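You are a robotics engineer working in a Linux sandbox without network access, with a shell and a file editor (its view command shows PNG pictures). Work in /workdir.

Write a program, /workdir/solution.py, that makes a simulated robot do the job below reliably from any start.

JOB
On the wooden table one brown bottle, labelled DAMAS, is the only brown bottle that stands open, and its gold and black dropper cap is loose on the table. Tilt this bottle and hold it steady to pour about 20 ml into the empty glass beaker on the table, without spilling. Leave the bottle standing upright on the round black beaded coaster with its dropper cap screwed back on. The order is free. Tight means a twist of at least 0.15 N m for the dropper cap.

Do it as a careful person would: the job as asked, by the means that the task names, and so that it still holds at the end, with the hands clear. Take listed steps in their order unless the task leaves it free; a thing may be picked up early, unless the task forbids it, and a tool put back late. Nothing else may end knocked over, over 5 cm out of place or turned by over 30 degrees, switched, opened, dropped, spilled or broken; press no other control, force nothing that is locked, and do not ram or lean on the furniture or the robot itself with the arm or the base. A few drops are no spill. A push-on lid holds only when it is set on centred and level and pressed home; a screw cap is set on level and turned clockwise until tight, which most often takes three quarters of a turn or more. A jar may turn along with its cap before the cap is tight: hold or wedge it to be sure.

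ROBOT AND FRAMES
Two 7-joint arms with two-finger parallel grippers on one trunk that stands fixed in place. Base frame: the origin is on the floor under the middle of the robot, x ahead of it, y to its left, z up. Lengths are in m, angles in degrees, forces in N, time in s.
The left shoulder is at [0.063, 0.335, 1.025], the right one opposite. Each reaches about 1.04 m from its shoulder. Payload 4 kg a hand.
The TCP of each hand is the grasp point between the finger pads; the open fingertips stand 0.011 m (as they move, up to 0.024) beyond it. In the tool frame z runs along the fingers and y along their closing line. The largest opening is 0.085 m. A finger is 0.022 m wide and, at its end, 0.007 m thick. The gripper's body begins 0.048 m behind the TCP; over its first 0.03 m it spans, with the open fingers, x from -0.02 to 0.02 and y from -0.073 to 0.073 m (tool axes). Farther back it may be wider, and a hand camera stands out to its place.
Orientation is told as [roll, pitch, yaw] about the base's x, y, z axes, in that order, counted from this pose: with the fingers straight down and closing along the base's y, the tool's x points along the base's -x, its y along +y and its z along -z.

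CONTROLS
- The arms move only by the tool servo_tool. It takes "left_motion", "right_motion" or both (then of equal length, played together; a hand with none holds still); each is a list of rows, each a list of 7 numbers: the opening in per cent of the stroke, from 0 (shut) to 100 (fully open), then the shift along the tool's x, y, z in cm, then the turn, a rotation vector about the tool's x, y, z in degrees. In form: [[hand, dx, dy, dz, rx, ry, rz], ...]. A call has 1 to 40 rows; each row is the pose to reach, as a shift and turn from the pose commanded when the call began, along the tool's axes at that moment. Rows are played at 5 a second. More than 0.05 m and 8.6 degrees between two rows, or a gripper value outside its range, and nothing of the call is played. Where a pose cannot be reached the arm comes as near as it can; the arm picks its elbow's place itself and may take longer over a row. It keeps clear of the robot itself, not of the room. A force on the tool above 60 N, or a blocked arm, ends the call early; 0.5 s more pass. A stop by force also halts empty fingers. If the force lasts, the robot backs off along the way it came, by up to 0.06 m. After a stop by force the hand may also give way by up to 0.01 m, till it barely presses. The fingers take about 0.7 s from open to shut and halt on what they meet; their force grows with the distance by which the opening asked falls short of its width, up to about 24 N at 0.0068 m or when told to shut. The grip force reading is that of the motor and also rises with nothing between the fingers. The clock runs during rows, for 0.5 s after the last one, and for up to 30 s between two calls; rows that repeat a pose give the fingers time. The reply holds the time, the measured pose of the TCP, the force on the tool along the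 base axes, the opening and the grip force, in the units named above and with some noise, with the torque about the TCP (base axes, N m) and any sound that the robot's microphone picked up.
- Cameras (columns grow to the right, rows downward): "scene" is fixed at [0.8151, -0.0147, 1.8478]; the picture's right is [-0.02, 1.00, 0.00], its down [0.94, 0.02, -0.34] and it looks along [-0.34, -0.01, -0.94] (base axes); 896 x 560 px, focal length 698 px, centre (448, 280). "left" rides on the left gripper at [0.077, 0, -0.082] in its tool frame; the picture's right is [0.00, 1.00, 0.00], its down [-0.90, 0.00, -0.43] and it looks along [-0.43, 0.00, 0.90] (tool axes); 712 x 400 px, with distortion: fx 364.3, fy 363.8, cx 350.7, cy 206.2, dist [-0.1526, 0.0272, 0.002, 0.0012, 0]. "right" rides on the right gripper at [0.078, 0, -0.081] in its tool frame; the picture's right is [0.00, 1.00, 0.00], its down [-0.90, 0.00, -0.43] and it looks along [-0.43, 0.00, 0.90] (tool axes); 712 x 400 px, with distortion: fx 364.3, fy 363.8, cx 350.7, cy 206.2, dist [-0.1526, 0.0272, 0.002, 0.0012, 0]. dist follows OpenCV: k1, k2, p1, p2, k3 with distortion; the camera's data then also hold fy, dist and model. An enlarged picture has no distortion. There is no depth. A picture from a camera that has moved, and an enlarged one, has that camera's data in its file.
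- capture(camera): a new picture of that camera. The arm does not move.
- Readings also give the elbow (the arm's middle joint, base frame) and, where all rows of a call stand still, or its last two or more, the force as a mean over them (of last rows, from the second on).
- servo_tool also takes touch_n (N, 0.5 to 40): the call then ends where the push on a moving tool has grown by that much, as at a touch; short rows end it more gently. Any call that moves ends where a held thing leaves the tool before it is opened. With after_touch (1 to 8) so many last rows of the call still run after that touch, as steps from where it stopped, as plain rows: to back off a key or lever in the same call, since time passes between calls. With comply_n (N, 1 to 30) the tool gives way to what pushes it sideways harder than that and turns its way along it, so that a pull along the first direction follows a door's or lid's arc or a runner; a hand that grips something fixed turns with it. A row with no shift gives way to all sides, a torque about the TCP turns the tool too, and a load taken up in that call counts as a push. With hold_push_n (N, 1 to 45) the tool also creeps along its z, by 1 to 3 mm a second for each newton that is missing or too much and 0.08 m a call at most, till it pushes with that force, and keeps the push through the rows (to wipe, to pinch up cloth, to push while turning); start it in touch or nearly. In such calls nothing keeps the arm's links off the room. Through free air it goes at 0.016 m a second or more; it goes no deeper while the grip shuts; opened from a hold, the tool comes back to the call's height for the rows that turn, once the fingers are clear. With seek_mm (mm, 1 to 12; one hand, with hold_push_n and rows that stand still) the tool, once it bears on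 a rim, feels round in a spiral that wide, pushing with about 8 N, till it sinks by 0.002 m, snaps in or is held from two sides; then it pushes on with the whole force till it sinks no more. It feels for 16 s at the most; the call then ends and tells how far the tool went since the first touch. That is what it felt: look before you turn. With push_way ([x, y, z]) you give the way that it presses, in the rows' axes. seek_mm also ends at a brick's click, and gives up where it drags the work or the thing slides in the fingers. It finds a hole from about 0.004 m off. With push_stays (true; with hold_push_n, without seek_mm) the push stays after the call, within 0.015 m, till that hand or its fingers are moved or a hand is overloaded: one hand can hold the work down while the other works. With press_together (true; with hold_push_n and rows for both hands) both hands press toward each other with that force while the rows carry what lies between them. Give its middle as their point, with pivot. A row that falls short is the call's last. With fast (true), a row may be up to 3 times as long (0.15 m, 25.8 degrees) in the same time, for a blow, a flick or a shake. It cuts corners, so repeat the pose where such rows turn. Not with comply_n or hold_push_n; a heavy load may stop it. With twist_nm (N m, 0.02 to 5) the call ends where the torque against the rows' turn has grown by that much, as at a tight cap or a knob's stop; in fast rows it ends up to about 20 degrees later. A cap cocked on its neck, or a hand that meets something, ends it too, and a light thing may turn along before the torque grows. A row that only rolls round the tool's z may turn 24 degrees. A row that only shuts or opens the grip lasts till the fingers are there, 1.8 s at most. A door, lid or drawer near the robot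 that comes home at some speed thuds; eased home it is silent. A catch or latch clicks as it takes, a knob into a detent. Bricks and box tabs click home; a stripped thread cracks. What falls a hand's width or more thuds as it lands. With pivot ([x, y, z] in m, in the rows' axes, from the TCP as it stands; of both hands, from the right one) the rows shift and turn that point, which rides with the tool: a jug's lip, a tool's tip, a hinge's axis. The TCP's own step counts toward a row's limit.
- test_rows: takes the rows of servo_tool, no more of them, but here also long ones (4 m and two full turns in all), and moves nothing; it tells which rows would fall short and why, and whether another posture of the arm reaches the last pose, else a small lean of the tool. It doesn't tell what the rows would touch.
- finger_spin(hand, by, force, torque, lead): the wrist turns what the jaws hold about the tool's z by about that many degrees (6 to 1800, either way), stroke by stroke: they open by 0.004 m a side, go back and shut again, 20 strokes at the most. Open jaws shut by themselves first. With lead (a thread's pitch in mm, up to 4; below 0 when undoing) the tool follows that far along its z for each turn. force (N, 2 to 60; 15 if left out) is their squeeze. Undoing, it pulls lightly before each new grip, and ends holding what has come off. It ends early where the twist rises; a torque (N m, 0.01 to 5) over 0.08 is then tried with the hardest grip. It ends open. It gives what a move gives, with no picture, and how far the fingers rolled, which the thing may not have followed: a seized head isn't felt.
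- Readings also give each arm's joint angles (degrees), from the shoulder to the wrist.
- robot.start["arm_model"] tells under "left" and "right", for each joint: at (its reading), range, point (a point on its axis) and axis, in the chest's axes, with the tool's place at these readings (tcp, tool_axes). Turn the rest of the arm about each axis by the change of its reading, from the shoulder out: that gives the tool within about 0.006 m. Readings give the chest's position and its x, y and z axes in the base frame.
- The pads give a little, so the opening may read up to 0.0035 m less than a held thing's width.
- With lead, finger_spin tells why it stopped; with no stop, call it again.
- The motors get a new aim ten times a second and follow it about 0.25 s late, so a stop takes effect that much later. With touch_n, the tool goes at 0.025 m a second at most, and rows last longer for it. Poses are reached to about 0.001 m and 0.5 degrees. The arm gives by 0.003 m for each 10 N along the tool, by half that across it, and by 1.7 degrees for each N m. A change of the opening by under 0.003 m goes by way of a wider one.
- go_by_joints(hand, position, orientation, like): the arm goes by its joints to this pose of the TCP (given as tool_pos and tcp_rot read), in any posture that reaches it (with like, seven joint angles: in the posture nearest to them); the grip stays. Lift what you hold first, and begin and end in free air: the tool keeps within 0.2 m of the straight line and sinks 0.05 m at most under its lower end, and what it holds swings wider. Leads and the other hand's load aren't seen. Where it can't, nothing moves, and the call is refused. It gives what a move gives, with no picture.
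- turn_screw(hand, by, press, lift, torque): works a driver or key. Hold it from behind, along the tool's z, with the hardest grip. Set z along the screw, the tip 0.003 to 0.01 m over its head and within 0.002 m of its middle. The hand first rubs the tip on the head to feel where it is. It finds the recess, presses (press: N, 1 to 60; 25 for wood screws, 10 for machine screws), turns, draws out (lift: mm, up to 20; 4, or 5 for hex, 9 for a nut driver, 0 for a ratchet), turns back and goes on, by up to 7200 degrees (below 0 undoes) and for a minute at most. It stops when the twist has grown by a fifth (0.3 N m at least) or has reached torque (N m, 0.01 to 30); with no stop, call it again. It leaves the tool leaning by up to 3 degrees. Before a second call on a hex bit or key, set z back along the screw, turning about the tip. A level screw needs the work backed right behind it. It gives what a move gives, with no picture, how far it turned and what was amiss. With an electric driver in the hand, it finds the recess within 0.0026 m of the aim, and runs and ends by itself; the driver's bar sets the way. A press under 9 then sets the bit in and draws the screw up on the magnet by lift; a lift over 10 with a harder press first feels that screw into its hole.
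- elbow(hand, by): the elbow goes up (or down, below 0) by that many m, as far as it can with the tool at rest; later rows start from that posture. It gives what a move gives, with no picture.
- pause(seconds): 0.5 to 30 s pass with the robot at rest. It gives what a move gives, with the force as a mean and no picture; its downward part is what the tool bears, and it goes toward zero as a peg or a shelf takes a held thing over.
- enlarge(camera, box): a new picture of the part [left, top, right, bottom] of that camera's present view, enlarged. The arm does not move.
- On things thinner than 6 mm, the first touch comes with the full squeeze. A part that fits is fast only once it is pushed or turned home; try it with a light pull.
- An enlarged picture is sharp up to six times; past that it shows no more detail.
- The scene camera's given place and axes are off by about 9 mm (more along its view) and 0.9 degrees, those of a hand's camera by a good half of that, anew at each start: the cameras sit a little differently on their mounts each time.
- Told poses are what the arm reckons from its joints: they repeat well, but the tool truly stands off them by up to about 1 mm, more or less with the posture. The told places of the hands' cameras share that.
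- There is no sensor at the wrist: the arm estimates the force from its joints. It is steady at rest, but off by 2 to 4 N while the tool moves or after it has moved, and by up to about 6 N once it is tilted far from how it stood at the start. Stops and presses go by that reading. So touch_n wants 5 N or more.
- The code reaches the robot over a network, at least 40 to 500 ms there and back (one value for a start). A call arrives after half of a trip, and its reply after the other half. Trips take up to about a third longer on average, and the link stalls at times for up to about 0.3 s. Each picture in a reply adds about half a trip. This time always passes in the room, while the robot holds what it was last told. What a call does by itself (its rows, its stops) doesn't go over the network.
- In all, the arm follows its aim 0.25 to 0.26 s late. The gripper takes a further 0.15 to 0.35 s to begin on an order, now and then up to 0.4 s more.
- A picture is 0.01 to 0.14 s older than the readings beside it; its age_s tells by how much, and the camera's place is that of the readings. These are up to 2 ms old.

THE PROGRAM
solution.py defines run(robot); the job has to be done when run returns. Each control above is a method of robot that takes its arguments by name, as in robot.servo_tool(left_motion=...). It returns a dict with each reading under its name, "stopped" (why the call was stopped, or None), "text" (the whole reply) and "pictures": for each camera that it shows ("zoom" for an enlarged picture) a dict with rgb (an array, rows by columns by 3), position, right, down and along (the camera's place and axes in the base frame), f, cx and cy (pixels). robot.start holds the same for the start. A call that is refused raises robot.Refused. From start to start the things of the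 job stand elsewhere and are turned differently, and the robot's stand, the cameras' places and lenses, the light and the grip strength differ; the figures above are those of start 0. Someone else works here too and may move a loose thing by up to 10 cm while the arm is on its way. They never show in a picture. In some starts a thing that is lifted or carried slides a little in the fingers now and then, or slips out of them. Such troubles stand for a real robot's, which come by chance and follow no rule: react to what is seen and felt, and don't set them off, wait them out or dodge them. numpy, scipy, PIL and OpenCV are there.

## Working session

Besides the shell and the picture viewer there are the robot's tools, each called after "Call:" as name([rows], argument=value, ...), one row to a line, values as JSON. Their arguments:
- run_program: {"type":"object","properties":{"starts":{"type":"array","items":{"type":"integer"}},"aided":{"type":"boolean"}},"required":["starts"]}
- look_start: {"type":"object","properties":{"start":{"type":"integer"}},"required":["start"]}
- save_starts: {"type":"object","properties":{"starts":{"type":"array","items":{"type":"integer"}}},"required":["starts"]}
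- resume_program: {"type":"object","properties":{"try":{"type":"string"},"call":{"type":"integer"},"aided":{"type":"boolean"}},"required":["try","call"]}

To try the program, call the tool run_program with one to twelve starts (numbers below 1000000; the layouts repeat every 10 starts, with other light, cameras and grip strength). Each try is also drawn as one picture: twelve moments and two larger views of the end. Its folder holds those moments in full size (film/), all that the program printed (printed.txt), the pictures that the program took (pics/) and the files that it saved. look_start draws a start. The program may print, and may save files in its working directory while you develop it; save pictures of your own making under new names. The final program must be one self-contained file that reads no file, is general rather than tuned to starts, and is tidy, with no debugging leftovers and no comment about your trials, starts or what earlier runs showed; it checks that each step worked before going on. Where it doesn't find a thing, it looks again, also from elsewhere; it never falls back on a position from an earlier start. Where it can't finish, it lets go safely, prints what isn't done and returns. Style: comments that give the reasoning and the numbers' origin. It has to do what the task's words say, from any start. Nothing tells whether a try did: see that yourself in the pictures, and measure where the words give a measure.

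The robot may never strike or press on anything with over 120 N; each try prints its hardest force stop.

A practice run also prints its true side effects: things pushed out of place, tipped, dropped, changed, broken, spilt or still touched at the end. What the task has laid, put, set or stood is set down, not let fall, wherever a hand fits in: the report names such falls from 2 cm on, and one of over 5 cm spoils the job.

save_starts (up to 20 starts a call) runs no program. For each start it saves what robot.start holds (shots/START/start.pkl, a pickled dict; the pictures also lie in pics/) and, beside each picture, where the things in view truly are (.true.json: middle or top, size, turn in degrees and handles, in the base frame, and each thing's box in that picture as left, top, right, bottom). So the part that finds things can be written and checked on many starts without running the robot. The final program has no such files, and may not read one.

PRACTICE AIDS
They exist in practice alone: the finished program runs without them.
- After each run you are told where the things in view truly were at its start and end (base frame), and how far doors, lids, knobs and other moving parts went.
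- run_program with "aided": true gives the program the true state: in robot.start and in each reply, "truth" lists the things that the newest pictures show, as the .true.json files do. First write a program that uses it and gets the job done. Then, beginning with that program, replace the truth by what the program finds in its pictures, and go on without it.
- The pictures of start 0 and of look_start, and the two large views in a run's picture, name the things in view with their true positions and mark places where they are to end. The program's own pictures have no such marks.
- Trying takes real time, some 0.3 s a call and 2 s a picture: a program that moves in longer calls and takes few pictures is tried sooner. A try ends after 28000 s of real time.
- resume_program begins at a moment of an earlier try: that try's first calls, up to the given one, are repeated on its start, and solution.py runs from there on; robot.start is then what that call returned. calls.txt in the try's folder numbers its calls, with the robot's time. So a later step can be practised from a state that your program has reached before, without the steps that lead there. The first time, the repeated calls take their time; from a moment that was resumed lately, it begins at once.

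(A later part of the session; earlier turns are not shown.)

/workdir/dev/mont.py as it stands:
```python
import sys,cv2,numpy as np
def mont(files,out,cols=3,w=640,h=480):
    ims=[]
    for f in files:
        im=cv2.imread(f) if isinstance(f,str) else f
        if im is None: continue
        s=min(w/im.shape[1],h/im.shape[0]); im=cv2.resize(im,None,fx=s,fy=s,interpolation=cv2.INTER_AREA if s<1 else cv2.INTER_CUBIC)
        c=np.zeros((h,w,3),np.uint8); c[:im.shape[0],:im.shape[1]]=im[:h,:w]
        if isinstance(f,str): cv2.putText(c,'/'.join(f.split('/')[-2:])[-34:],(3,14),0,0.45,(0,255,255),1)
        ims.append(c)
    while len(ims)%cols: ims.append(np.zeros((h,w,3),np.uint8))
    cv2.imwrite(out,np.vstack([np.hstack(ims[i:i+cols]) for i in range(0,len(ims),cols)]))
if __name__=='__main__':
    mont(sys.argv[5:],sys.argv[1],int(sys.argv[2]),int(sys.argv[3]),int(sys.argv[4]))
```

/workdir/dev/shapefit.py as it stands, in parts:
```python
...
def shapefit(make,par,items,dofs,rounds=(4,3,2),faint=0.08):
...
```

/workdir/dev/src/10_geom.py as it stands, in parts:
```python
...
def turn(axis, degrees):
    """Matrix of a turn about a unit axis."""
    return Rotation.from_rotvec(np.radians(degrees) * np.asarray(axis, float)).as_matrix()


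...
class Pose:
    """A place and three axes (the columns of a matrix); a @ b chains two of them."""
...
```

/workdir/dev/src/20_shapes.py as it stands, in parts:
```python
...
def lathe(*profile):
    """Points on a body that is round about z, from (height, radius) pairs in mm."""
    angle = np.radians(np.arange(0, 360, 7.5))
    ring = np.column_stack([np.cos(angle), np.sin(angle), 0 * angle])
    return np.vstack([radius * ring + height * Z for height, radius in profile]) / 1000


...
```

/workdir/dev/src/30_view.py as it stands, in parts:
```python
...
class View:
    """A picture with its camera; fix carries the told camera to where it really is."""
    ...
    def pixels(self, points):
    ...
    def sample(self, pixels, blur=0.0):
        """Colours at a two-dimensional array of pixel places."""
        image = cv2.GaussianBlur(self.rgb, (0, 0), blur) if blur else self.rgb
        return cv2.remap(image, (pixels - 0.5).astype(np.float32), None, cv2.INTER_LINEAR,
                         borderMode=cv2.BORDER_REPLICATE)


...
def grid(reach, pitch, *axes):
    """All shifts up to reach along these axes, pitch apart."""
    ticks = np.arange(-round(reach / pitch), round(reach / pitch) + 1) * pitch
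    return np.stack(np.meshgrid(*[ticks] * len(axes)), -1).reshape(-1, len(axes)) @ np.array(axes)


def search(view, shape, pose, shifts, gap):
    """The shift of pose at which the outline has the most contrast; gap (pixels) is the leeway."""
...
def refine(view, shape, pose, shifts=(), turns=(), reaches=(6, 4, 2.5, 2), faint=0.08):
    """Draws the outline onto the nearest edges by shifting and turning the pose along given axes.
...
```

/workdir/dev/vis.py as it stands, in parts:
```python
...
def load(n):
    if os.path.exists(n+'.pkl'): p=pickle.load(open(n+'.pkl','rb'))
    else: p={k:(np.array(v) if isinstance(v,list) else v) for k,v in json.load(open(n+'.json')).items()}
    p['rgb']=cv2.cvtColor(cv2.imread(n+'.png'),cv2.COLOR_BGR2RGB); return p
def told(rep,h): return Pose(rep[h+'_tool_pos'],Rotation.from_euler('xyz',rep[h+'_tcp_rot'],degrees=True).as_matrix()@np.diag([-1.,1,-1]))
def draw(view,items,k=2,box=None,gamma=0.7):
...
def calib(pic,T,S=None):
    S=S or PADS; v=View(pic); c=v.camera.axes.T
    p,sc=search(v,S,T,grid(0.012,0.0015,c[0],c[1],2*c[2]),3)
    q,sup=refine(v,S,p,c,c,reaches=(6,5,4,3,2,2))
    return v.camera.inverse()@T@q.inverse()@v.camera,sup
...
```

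View /tmp/m.png

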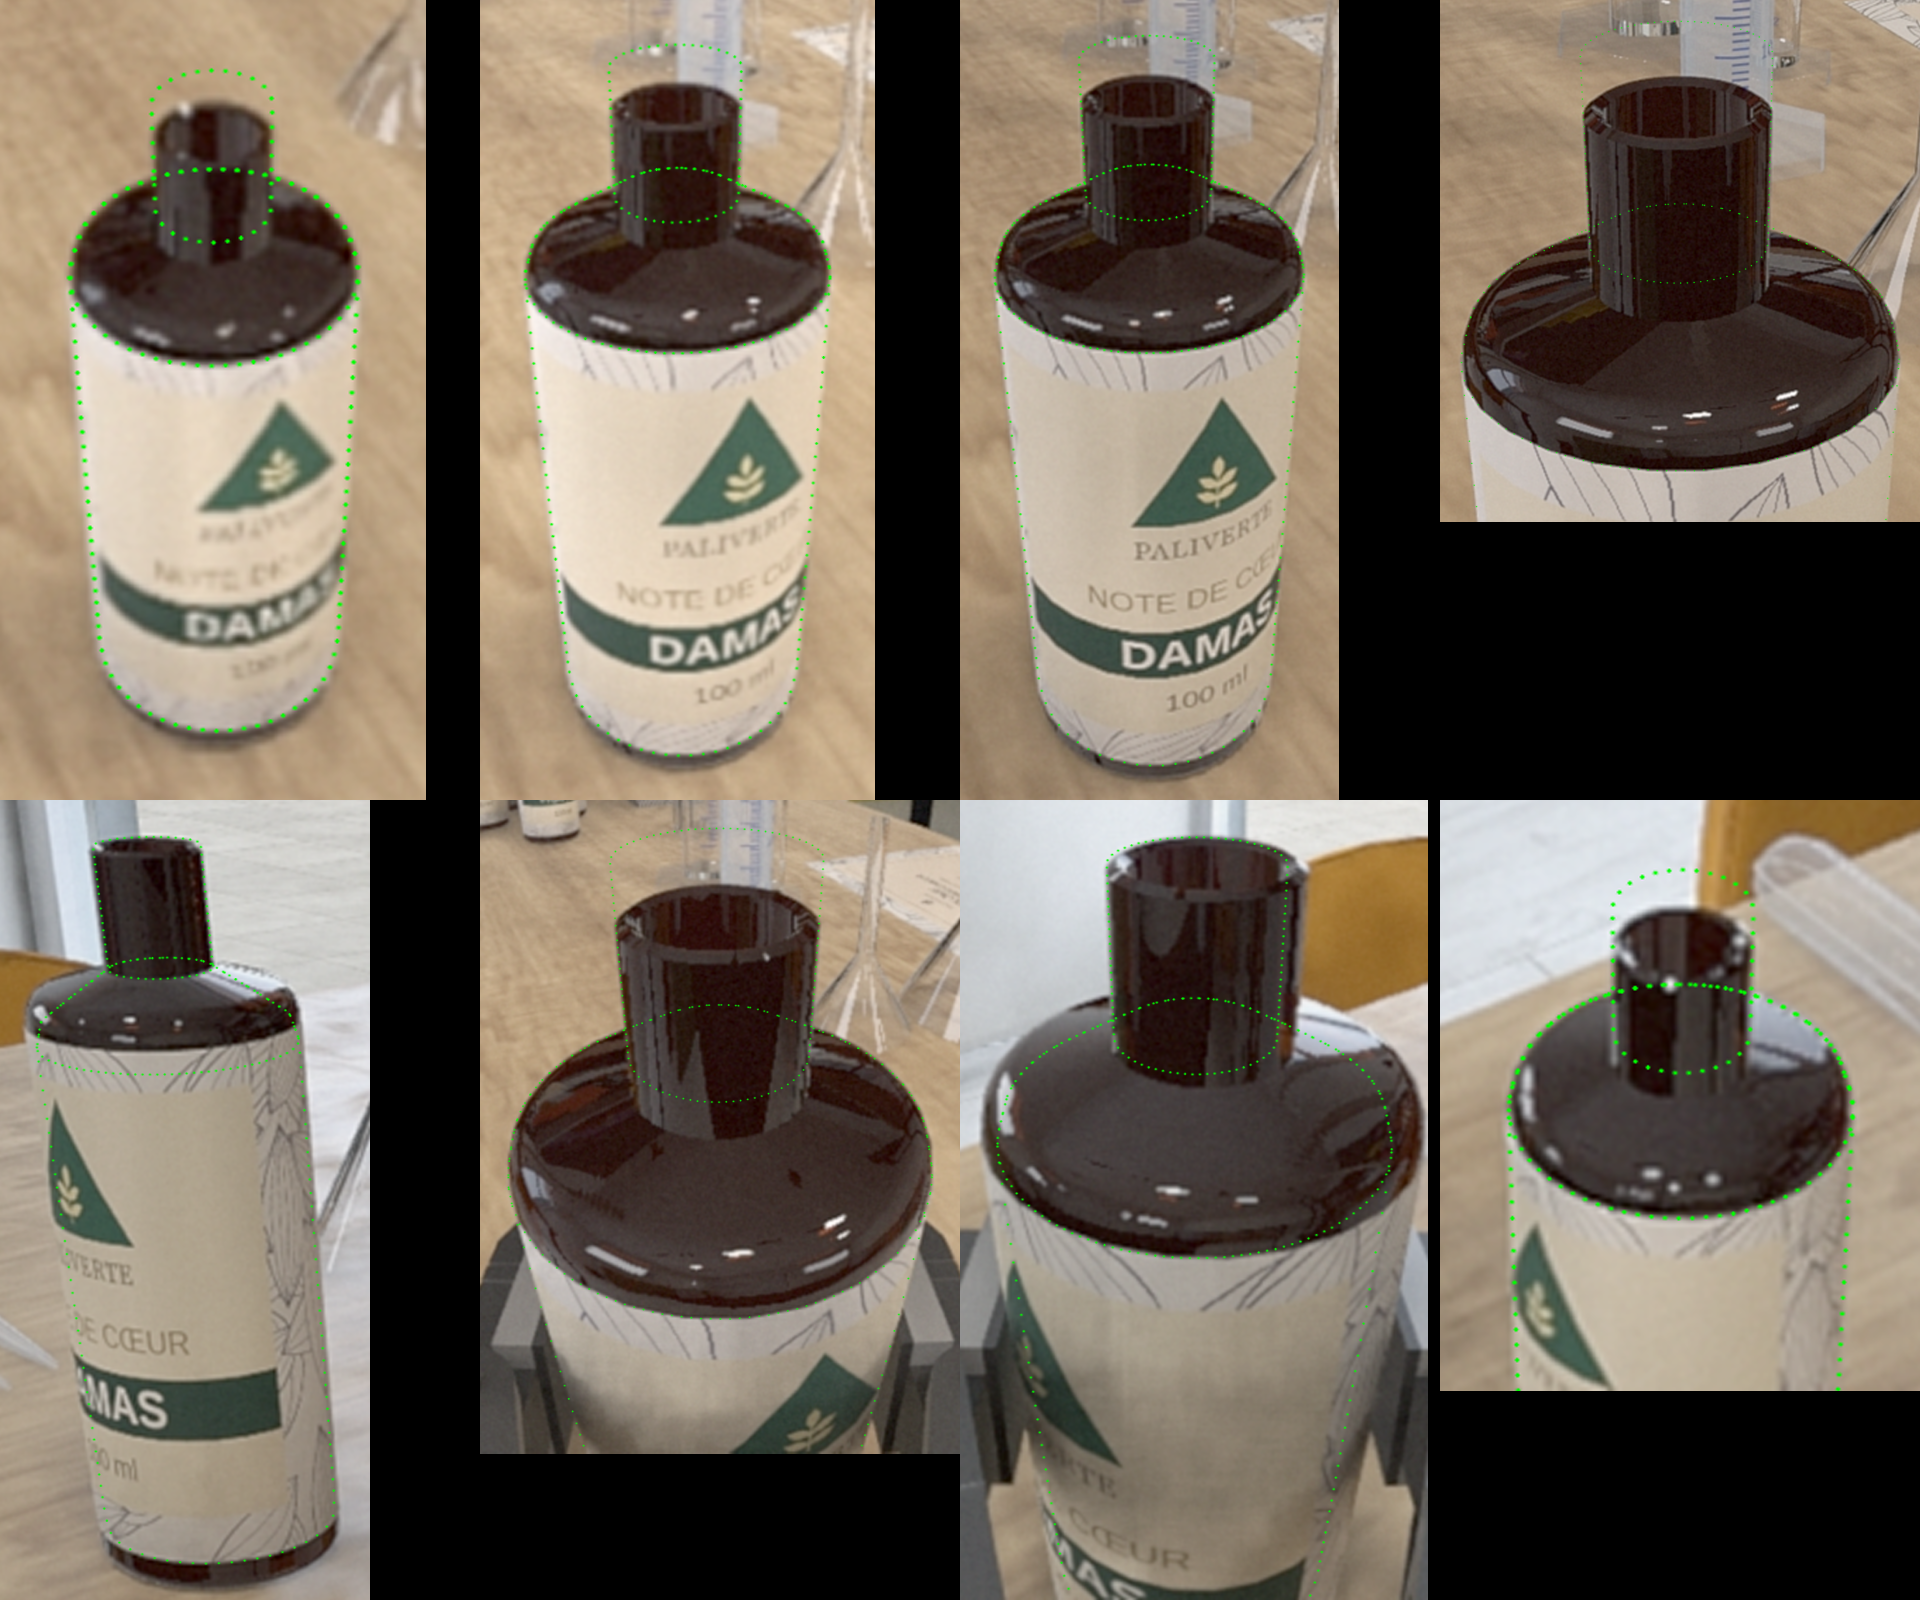

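```bash
cd /workdir; cat > /tmp/t5.py <<'E'
exec(open('/workdir/dev/vis.py').read()); exec(open('dev/shapefit.py').read())
s=pickle.load(open('shots/0/start.pkl','rb'))
F={h:calib(s['pictures'][h],told(s,h))[0] for h in('left','right')}
def bottle(rn=.0093,zs=.109,zl=.099,r1=.0235,r2=.0225,z3=.1066,R=.0238,zb=.0047):
    k=1000
    sh=((zl*k,R*k),(101,r1*k),(103,r2*k),(z3*k,17),(zs*k,rn*k))
    return [(lathe((zs*k,rn*k),(127,rn*k)),DARK),(lathe(*sh),DARK),(lathe((zb*k,R*k),(zl*k,R*k)),ANY)]
items=[]
for n,h,P in (('002_start0/l1','left',(.77,.05)),('002_start0/l2','left',(.77,.05)),('002_start0/l2b','left',(.77,.05)),('002_start0/l2n','left',(.77,.05)),('002_start0/r2b','right',(.77,.05)),('003_start0/held','left',(.77,.05)),('008_start0/h0','right',(.641,.299)),('008_start0/presz','right',(.641,.299))):
    v=View(load('runs/'+n),F[h]); S=bottle()
    p,sc=search(v,S,Pose([*P,.94]),grid(0.015,0.0015,X,Y,Z),4); print(n,sc,p.at); items.append([v,p])
par=shapefit(bottle,dict(rn=.0093,zs=.109,zl=.099,r1=.0235,r2=.0225,z3=.1066,zb=.0047),items,lambda p:((X,Y,Z),()),rounds=(8,4,3,2))
S=bottle(**par)
for v,p in items: print(p.at,refine(v,S,p,(X,Y,Z))[1])
ims=[draw(v,[(S,p,(0,255,0))],3,15) for v,p in items]
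# cap: origin at the collar's middle, z toward the bulb
def cap(hc=.0105,rb=.0058,zb=.0225,zt=.028,rf=.0085,zf=.0135,rt=.0034,zk=-.093,ze=-.103,ch=.001):
    k=1000; R=14.55
    bulb=[(zb*k+(zt-zb)*k*np.sin(a),rb*k*np.cos(a)+.01) for a in np.radians([0,22,45,68,90])]
    return [(lathe((zf*k+1,rb*k-.4),*bulb),DARK),(lathe((hc*k,rf*k),(zf*k,rf*k)),DARK),(lathe((-hc*k,R),((hc-ch)*k,R),(hc*k,R-ch*k)),ANY),(lathe((-hc*k,rt*k),(zk*k,rt*k),(ze*k,1.1)),MILKY)]
items=[]
for n,h in (('006_start0/cap_above','left'),('006_start0/cap_near','left'),('006_start0/cap_nearz','left'),('002_start0/r2c','right'),('002_start0/l1c','left')):
    v=View(load('runs/'+n),F[h]); S=cap()
    p,sc=search(v,S,Pose([.6395,.11,.9545],turn(Y,-90)),grid(0.012,0.001,X,Y),3); print(n,sc,p.at); items.append([v,p])
items=items[:3]
par=shapefit(cap,dict(hc=.0105,rb=.0058,zb=.0225,zt=.028,rf=.0085,zf=.0135,rt=.0034,zk=-.093,ze=-.103),items,lambda p:((X,Y),(Z,)),rounds=(8,5,3,2))
S=cap(**par)
for v,p in items: print(p.at,p.axes[:,2],refine(v,S,p,(X,Y,Z),(Z,))[1],refine(v,S,p,(X,Y,Z),(Z,))[0].at)
ims=ims[2:3]+ims[4:7]+[draw(v,[(S,p,(0,255,0))],3,15) for v,p in items]
mont(ims,'/tmp/m.png',4,480,1000)
E
python3 /tmp/t5.py
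```

```text
002_start0/l1 0.7060176172578304 [0.7715 0.05   0.9385]
002_start0/l2 0.7126824169300622 [0.7685 0.05   0.94  ]
002_start0/l2b 0.6922503687458476 [0.7685 0.05   0.94  ]
002_start0/l2n 0.49449721556241205 [0.7685 0.05   0.94  ]
002_start0/r2b 0.6941416845878212 [0.7745 0.0575 0.9385]
003_start0/held 0.5618457994827138 [0.77   0.05   0.9385]
008_start0/h0 0.5892991887934926 [0.641  0.3005 0.9415]
008_start0/presz 0.5648954136561923 [0.65   0.3125 0.928 ]
8 {'rn': np.float64(9.24), 'zs': np.float64(109.06), 'zl': np.float64(99.69), 'r1': np.float64(23.65), 'r2': np.float64(23.19), 'z3': np.float64(107.25), 'zb': np.float64(5.71)} med|r| 0.64
8 {'rn': np.float64(9.22), 'zs': np.float64(108.7), 'zl': np.float64(99.9), 'r1': np.float64(23.55), 'r2': np.float64(23.22), 'z3': np.float64(107.5), 'zb': np.float64(6.12)} med|r| 0.48
4 {'rn': np.float64(9.23), 'zs': np.float64(108.45), 'zl': np.float64(99.95), 'r1': np.float64(23.55), 'r2': np.float64(23.18), 'z3': np.float64(107.57), 'zb': np.float64(6.4)} med|r| 0.38
4 {'rn': np.float64(9.24), 'zs': np.float64(108.32), 'zl': np.float64(99.97), 'r1': np.float64(23.55), 'r2': np.float64(23.16), 'z3': np.float64(107.61), 'zb': np.float64(6.5)} med|r| 0.36
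3 {'rn': np.float64(9.24), 'zs': np.float64(108.29), 'zl': np.float64(99.98), 'r1': np.float64(23.55), 'r2': np.float64(23.14), 'z3': np.float64(107.63), 'zb': np.float64(6.58)} med|r| 0.33
3 {'rn': np.float64(9.24), 'zs': np.float64(108.29), 'zl': np.float64(99.99), 'r1': np.float64(23.55), 'r2': np.float64(23.13), 'z3': np.float64(107.65), 'zb': np.float64(6.61)} med|r| 0.32
2 {'rn': np.float64(9.24), 'zs': np.float64(108.3), 'zl': np.float64(100.0), 'r1': np.float64(23.55), 'r2': np.float64(23.11), 'z3': np.float64(107.64), 'zb': np.float64(6.66)} med|r| 0.31
2 {'rn': np.float64(9.24), 'zs': np.float64(108.3), 'zl': np.float64(100.02), 'r1': np.float64(23.25), 'r2': np.float64(23.1), 'z3': np.float64(107.63), 'zb': np.float64(6.7)} med|r| 0.30
[0.7676 0.0507 0.9394] [0.5588 0.9276 0.7152]
[0.7682 0.0501 0.9389] [0.8226 0.8306 0.715 ]
[0.7681 0.0502 0.939 ] [0.8437 0.7972 0.7203]
[0.768  0.0502 0.9391] [0.8083 0.6558 0.3664]
[0.7693 0.05   0.9405] [0.9531 0.5521 0.6019]
[0.7688 0.0501 0.9391] [0.6081 0.7107 0.4552]
[0.6407 0.3002 0.9413] [0.7635 0.7304 0.3906]
[0.6414 0.3009 0.9399] [0.7643 0.7727 0.4521]
006_start0/cap_above 0.48513048602199865 [0.6415 0.11   0.9545]
006_start0/cap_near 0.44015108690623417 [0.6415 0.11   0.9545]
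006_start0/cap_nearz 0.40805456668113604 [0.6395 0.11   0.9545]
002_start0/r2c 0.413728075752247 [0.6405 0.112  0.9545]
002_start0/l1c 0.09806664464140111 [0.6355 0.11   0.9545]
8 {'hc': np.float64(9.46), 'rb': np.float64(5.82), 'zb': np.float64(23.62), 'zt': np.float64(29.44), 'rf': np.float64(8.04), 'zf': np.float64(13.53), 'rt': np.float64(3.29), 'zk': np.float64(-90.17), 'ze': np.float64(-101.56)} med|r| 0.46
8 {'hc': np.float64(9.03), 'rb': np.float64(5.8), 'zb': np.float64(24.24), 'zt': np.float64(29.87), 'rf': np.float64(8.17), 'zf': np.float64(12.99), 'rt': np.float64(3.3), 'zk': np.float64(-87.58), 'ze': np.float64(-100.52)} med|r| 0.30
5 {'hc': np.float64(8.95), 'rb': np.float64(5.79), 'zb': np.float64(24.41), 'zt': np.float64(29.94), 'rf': np.float64(8.22), 'zf': np.float64(12.97), 'rt': np.float64(3.31), 'zk': np.float64(-86.2), 'ze': np.float64(-100.1)} med|r| 0.24
5 {'hc': np.float64(8.86), 'rb': np.float64(5.78), 'zb': np.float64(24.55), 'zt': np.float64(30.01), 'rf': np.float64(8.25), 'zf': np.float64(12.94), 'rt': np.float64(3.32), 'zk': np.float64(-85.53), 'ze': np.float64(-99.73)} med|r| 0.21
3 {'hc': np.float64(8.79), 'rb': np.float64(5.78), 'zb': np.float64(24.64), 'zt': np.float64(30.08), 'rf': np.float64(8.26), 'zf': np.float64(13.01), 'rt': np.float64(3.32), 'zk': np.float64(-85.36), 'ze': np.float64(-99.49)} med|r| 0.20
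3 {'hc': np.float64(8.73), 'rb': np.float64(5.78), 'zb': np.float64(24.71), 'zt': np.float64(30.13), 'rf': np.float64(8.25), 'zf': np.float64(13.05), 'rt': np.float64(3.32), 'zk': np.float64(-85.24), 'ze': np.float64(-99.28)} med|r| 0.19
2 {'hc': np.float64(8.7), 'rb': np.float64(5.77), 'zb': np.float64(24.72), 'zt': np.float64(30.16), 'rf': np.float64(8.27), 'zf': np.float64(13.05), 'rt': np.float64(3.32), 'zk': np.float64(-85.22), 'ze': np.float64(-99.12)} med|r| 0.17
2 {'hc': np.float64(8.7), 'rb': np.float64(5.77), 'zb': np.float64(24.73), 'zt': np.float64(30.18), 'rf': np.float64(8.28), 'zf': np.float64(13.05), 'rt': np.float64(3.32), 'zk': np.float64(-85.18), 'ze': np.float64(-99.03)} med|r| 0.17
[0.6416 0.1099 0.9545] [-1.     -0.0001  0.    ] [0.7619 0.72   0.4209 0.8359] [0.6418 0.1099 0.9542]
[0.6415 0.1103 0.9545] [-1.     -0.0001  0.    ] [0.7715 0.6216 0.3655 0.815 ] [0.6417 0.1103 0.9542]
[0.6417 0.1103 0.9545] [-1.     -0.0004  0.    ] [0.7467 0.5512 0.3419 0.8142] [0.6417 0.1103 0.9545]
```

View /tmp/m.png

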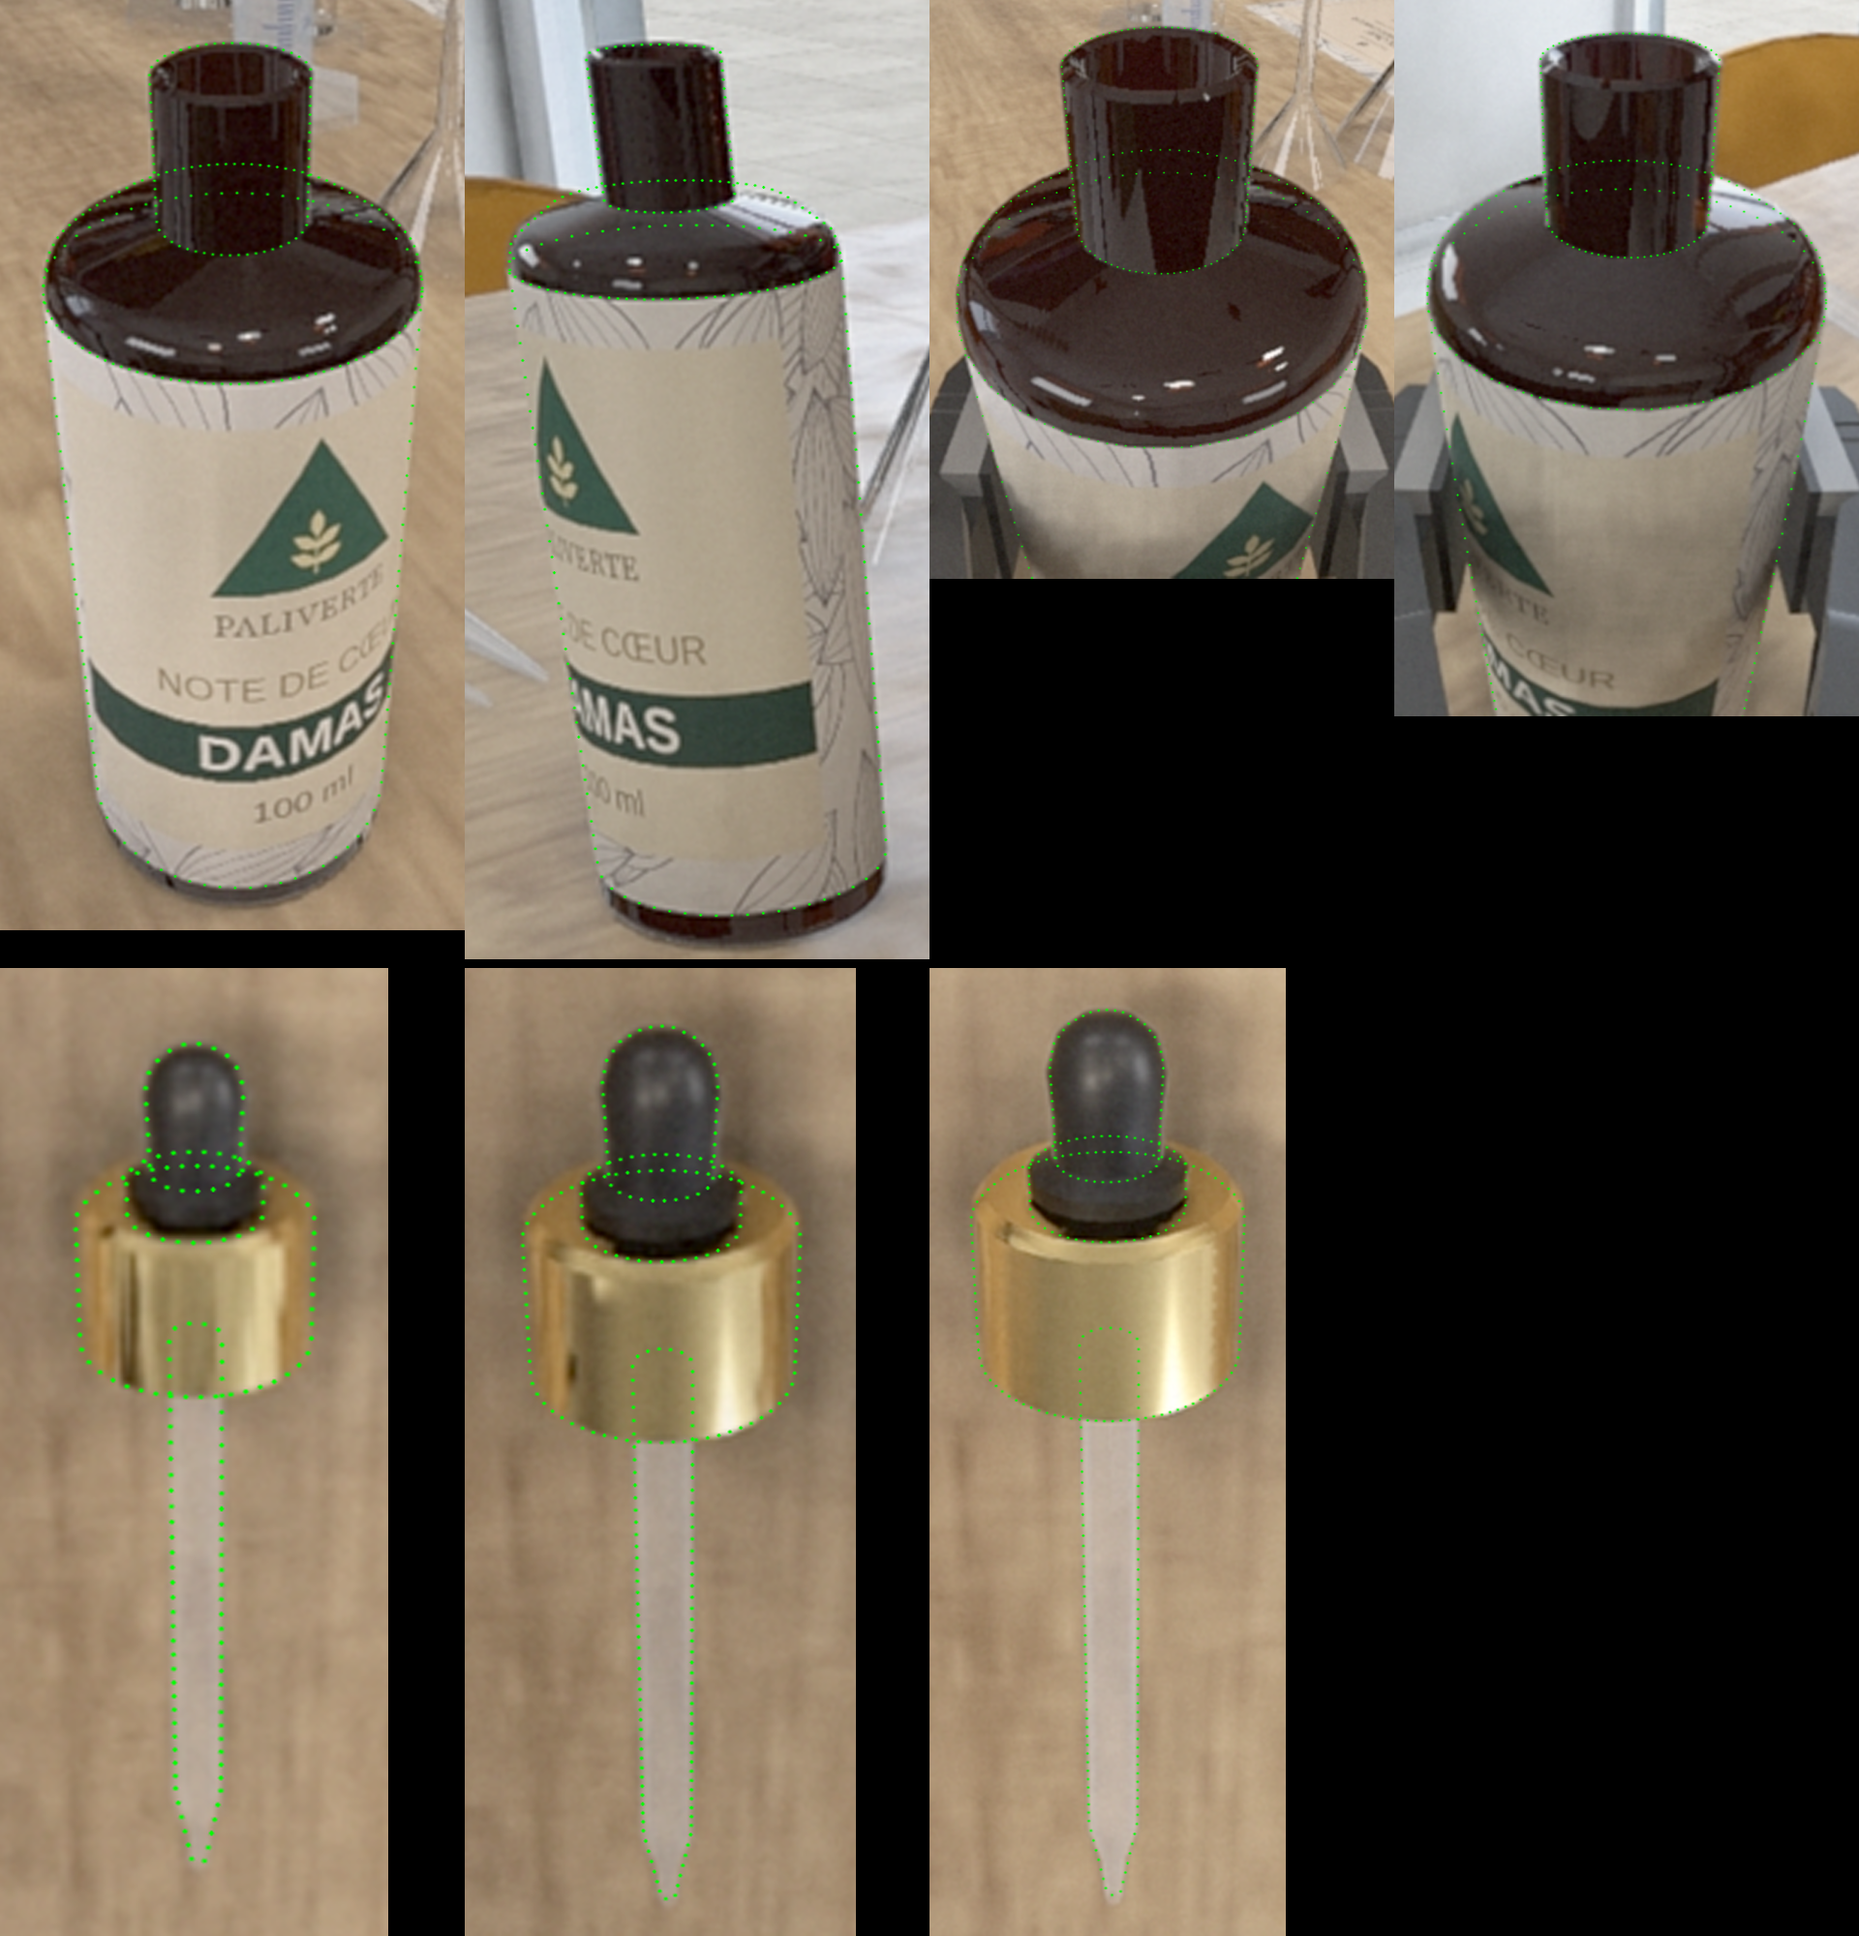

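```bash
cd /workdir; cat > /tmp/t6.py <<'E'
exec(open('/workdir/dev/vis.py').read()); exec(open('dev/shapefit.py').read())
s=pickle.load(open('shots/0/start.pkl','rb'))
F={h:calib(s['pictures'][h],told(s,h))[0] for h in('left','right')}
K=[.679,-.158,.94]
S=[(lathe((0,20),(1,22),(3,23.3),(70,23.3)),ANY),(lathe((72,25),(73,25)),ANY)]
ims=[]
for n,h in (('002_start0/r1k','right'),('002_start0/r2k','right'),('002_start0/r2','right'),('005_start0/p84_0','right'),('005_start0/end1','right'),('005_start0/q','right')):
    v=View(load('runs/'+n),F[h]); ims.append(draw(v,[(S,Pose(K),(0,0,255))],3,15,1))
    print(n,v.camera.at-K, v.focal)
mont(ims,'/tmp/m.png',3,640,900)
E
python3 /tmp/t6.py
```

```text
002_start0/r1k [-0.1547 -0.1504  0.2725] [960.4 960.4]
002_start0/r2k [-0.1266 -0.1233  0.1842] [702.6 702.6]
002_start0/r2 [-0.1266 -0.1233  0.184 ] [364.3 363.8]
005_start0/p84_0 [-0.1025 -0.1827  0.0511] [1505.6 1505.6]
005_start0/end1 [-0.1024 -0.1841  0.1014] [1479.8 1479.8]
005_start0/q [-0.1025 -0.1827  0.0511] [1505.6 1505.6]
```

View /tmp/m.png

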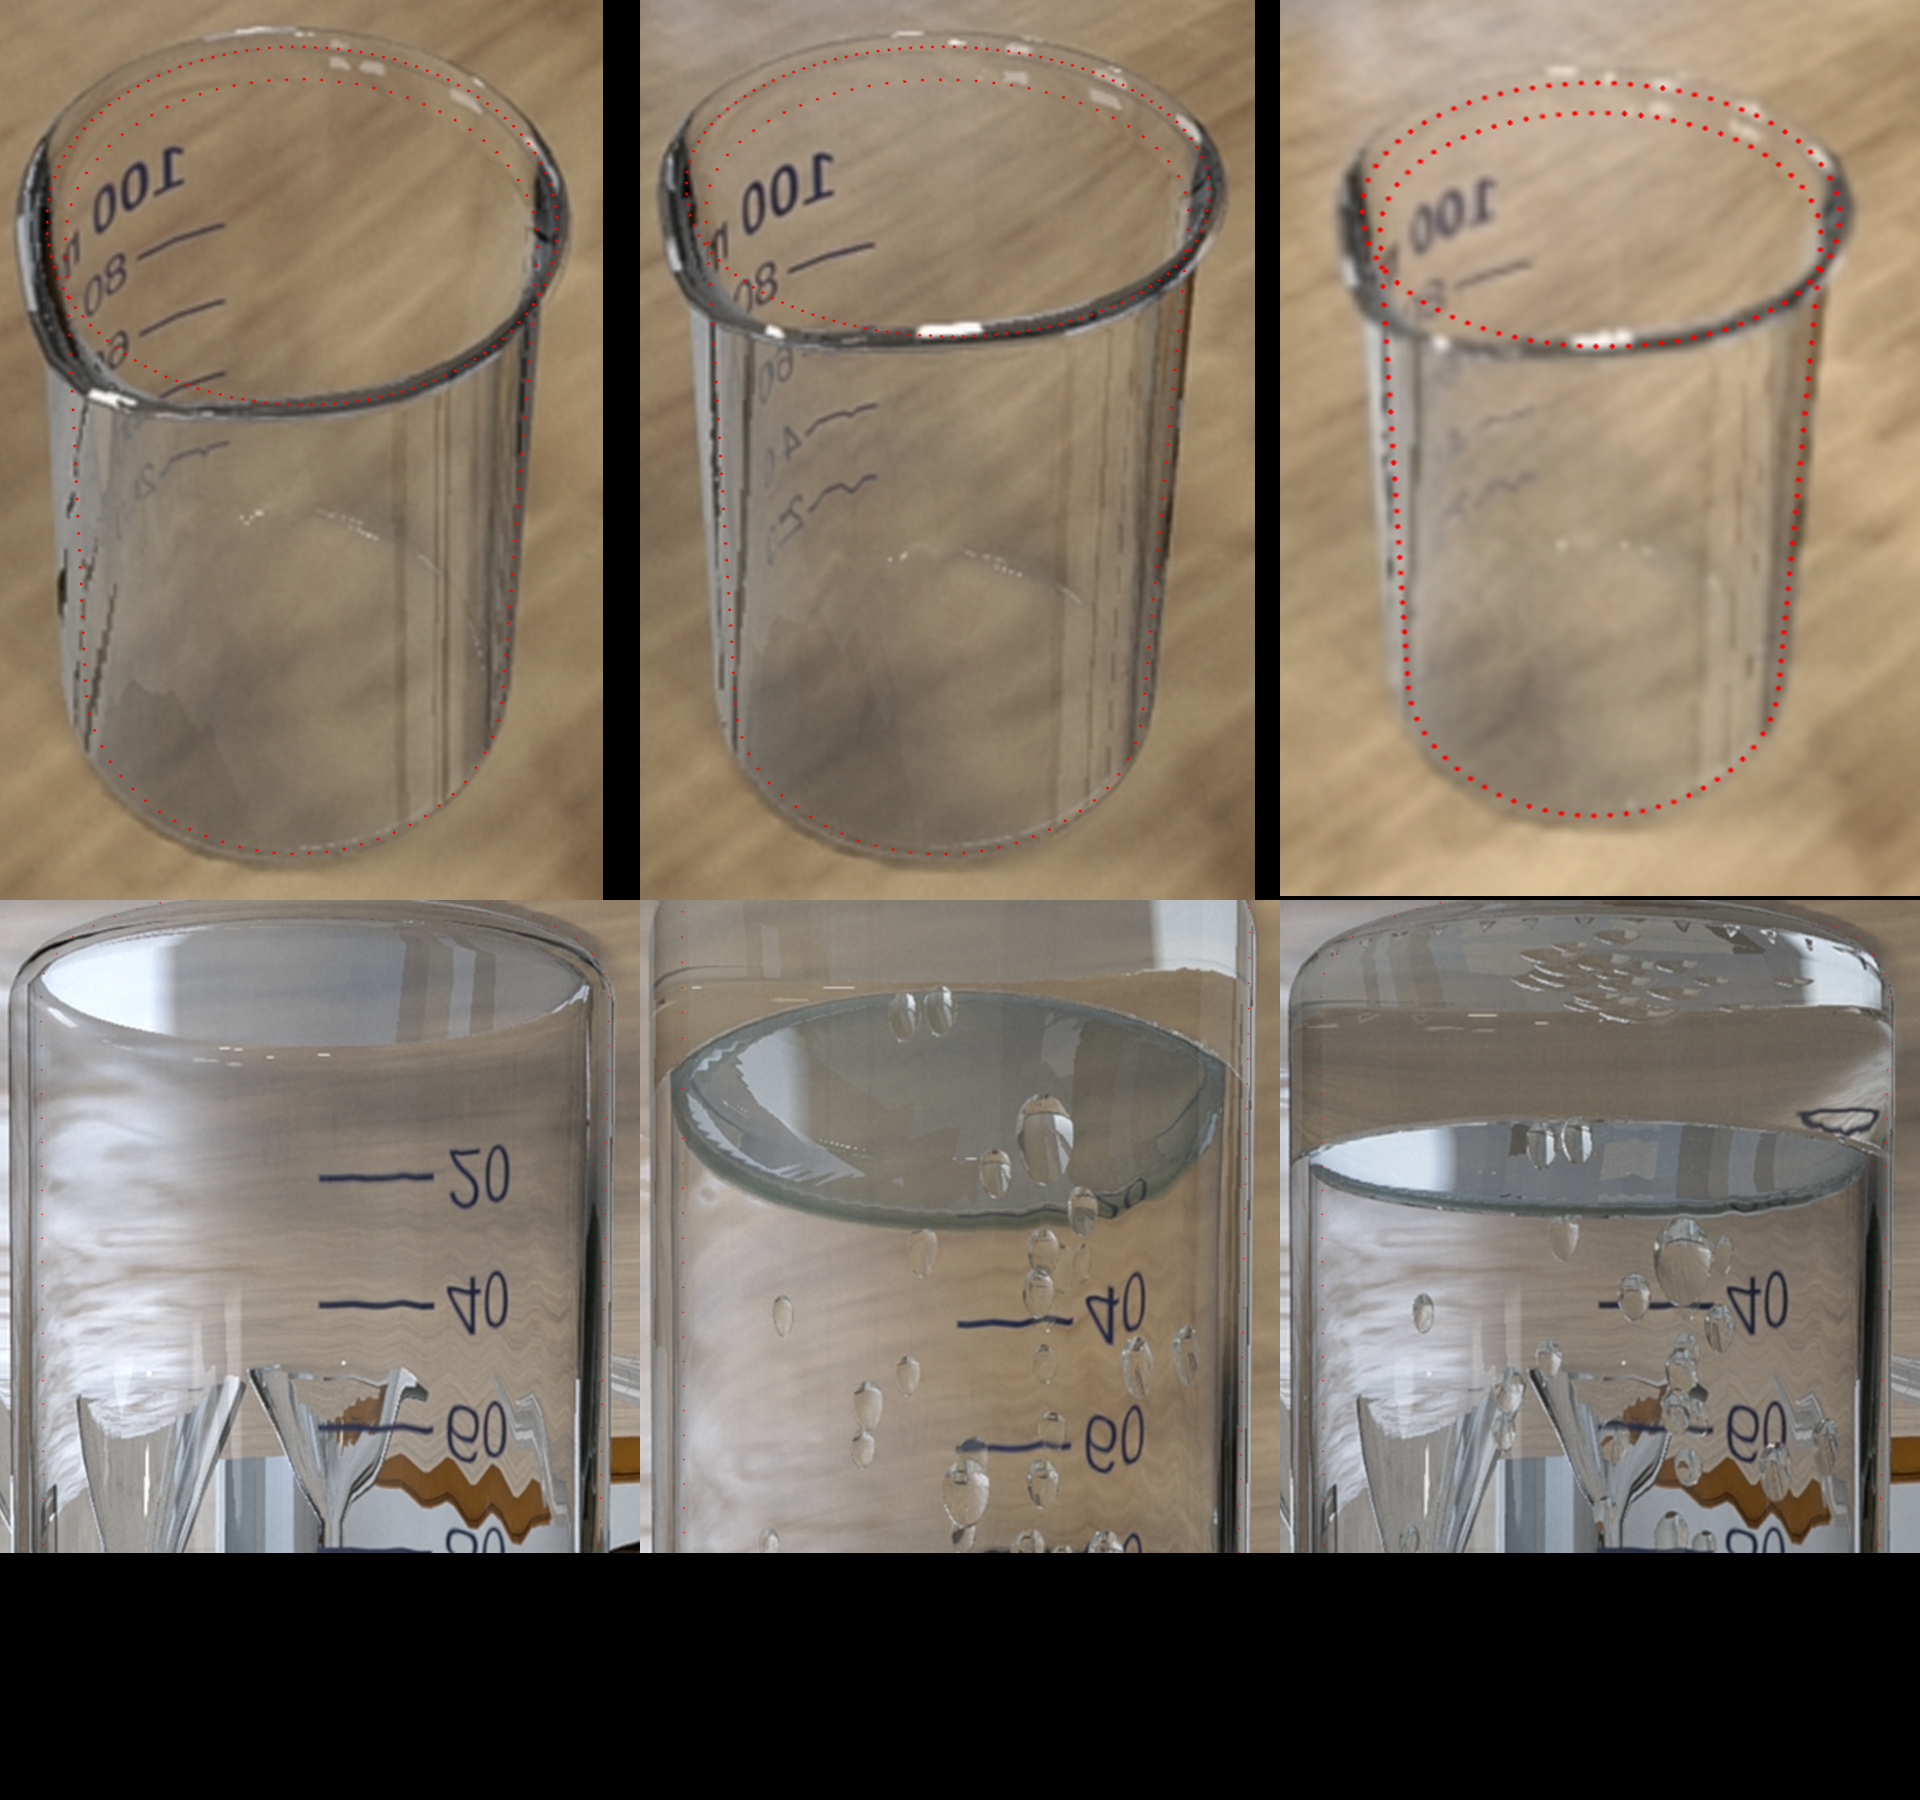

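```bash
cd /workdir; cat > /tmp/t7.py <<'E'
exec(open('/workdir/dev/vis.py').read())
ims=[]
for kind in ('dropper cap','glass beaker'):
  for i in range(20):
    s=pickle.load(open(f'shots/{i}/start.pkl','rb')); v=View(s['pictures']['scene'])
    T={}
    for j in (i%10,i%10+10):
        d=json.load(open(f'shots/{j}/pics/000_scene.true.json')); d=d['things'] if isinstance(d,dict) else d
        T.update({t['name']:t for t in d})
    c=np.array(T[kind]['centre']); c[2]=T[kind]['foot_top_z'][1]
    if 'cap' in kind: c[0]-=0.03
    a=np.arange(-.06,.06,.0005); P=c+a[:,None,None]*-X+a[None,:,None]*-Y
    ims.append(v.sample(v.pixels(P)).astype(np.uint8)[...,::-1].copy())
mont(ims,'/tmp/m.png',8,240,240)
E
python3 /tmp/t7.py
```

```text
(no output)
```

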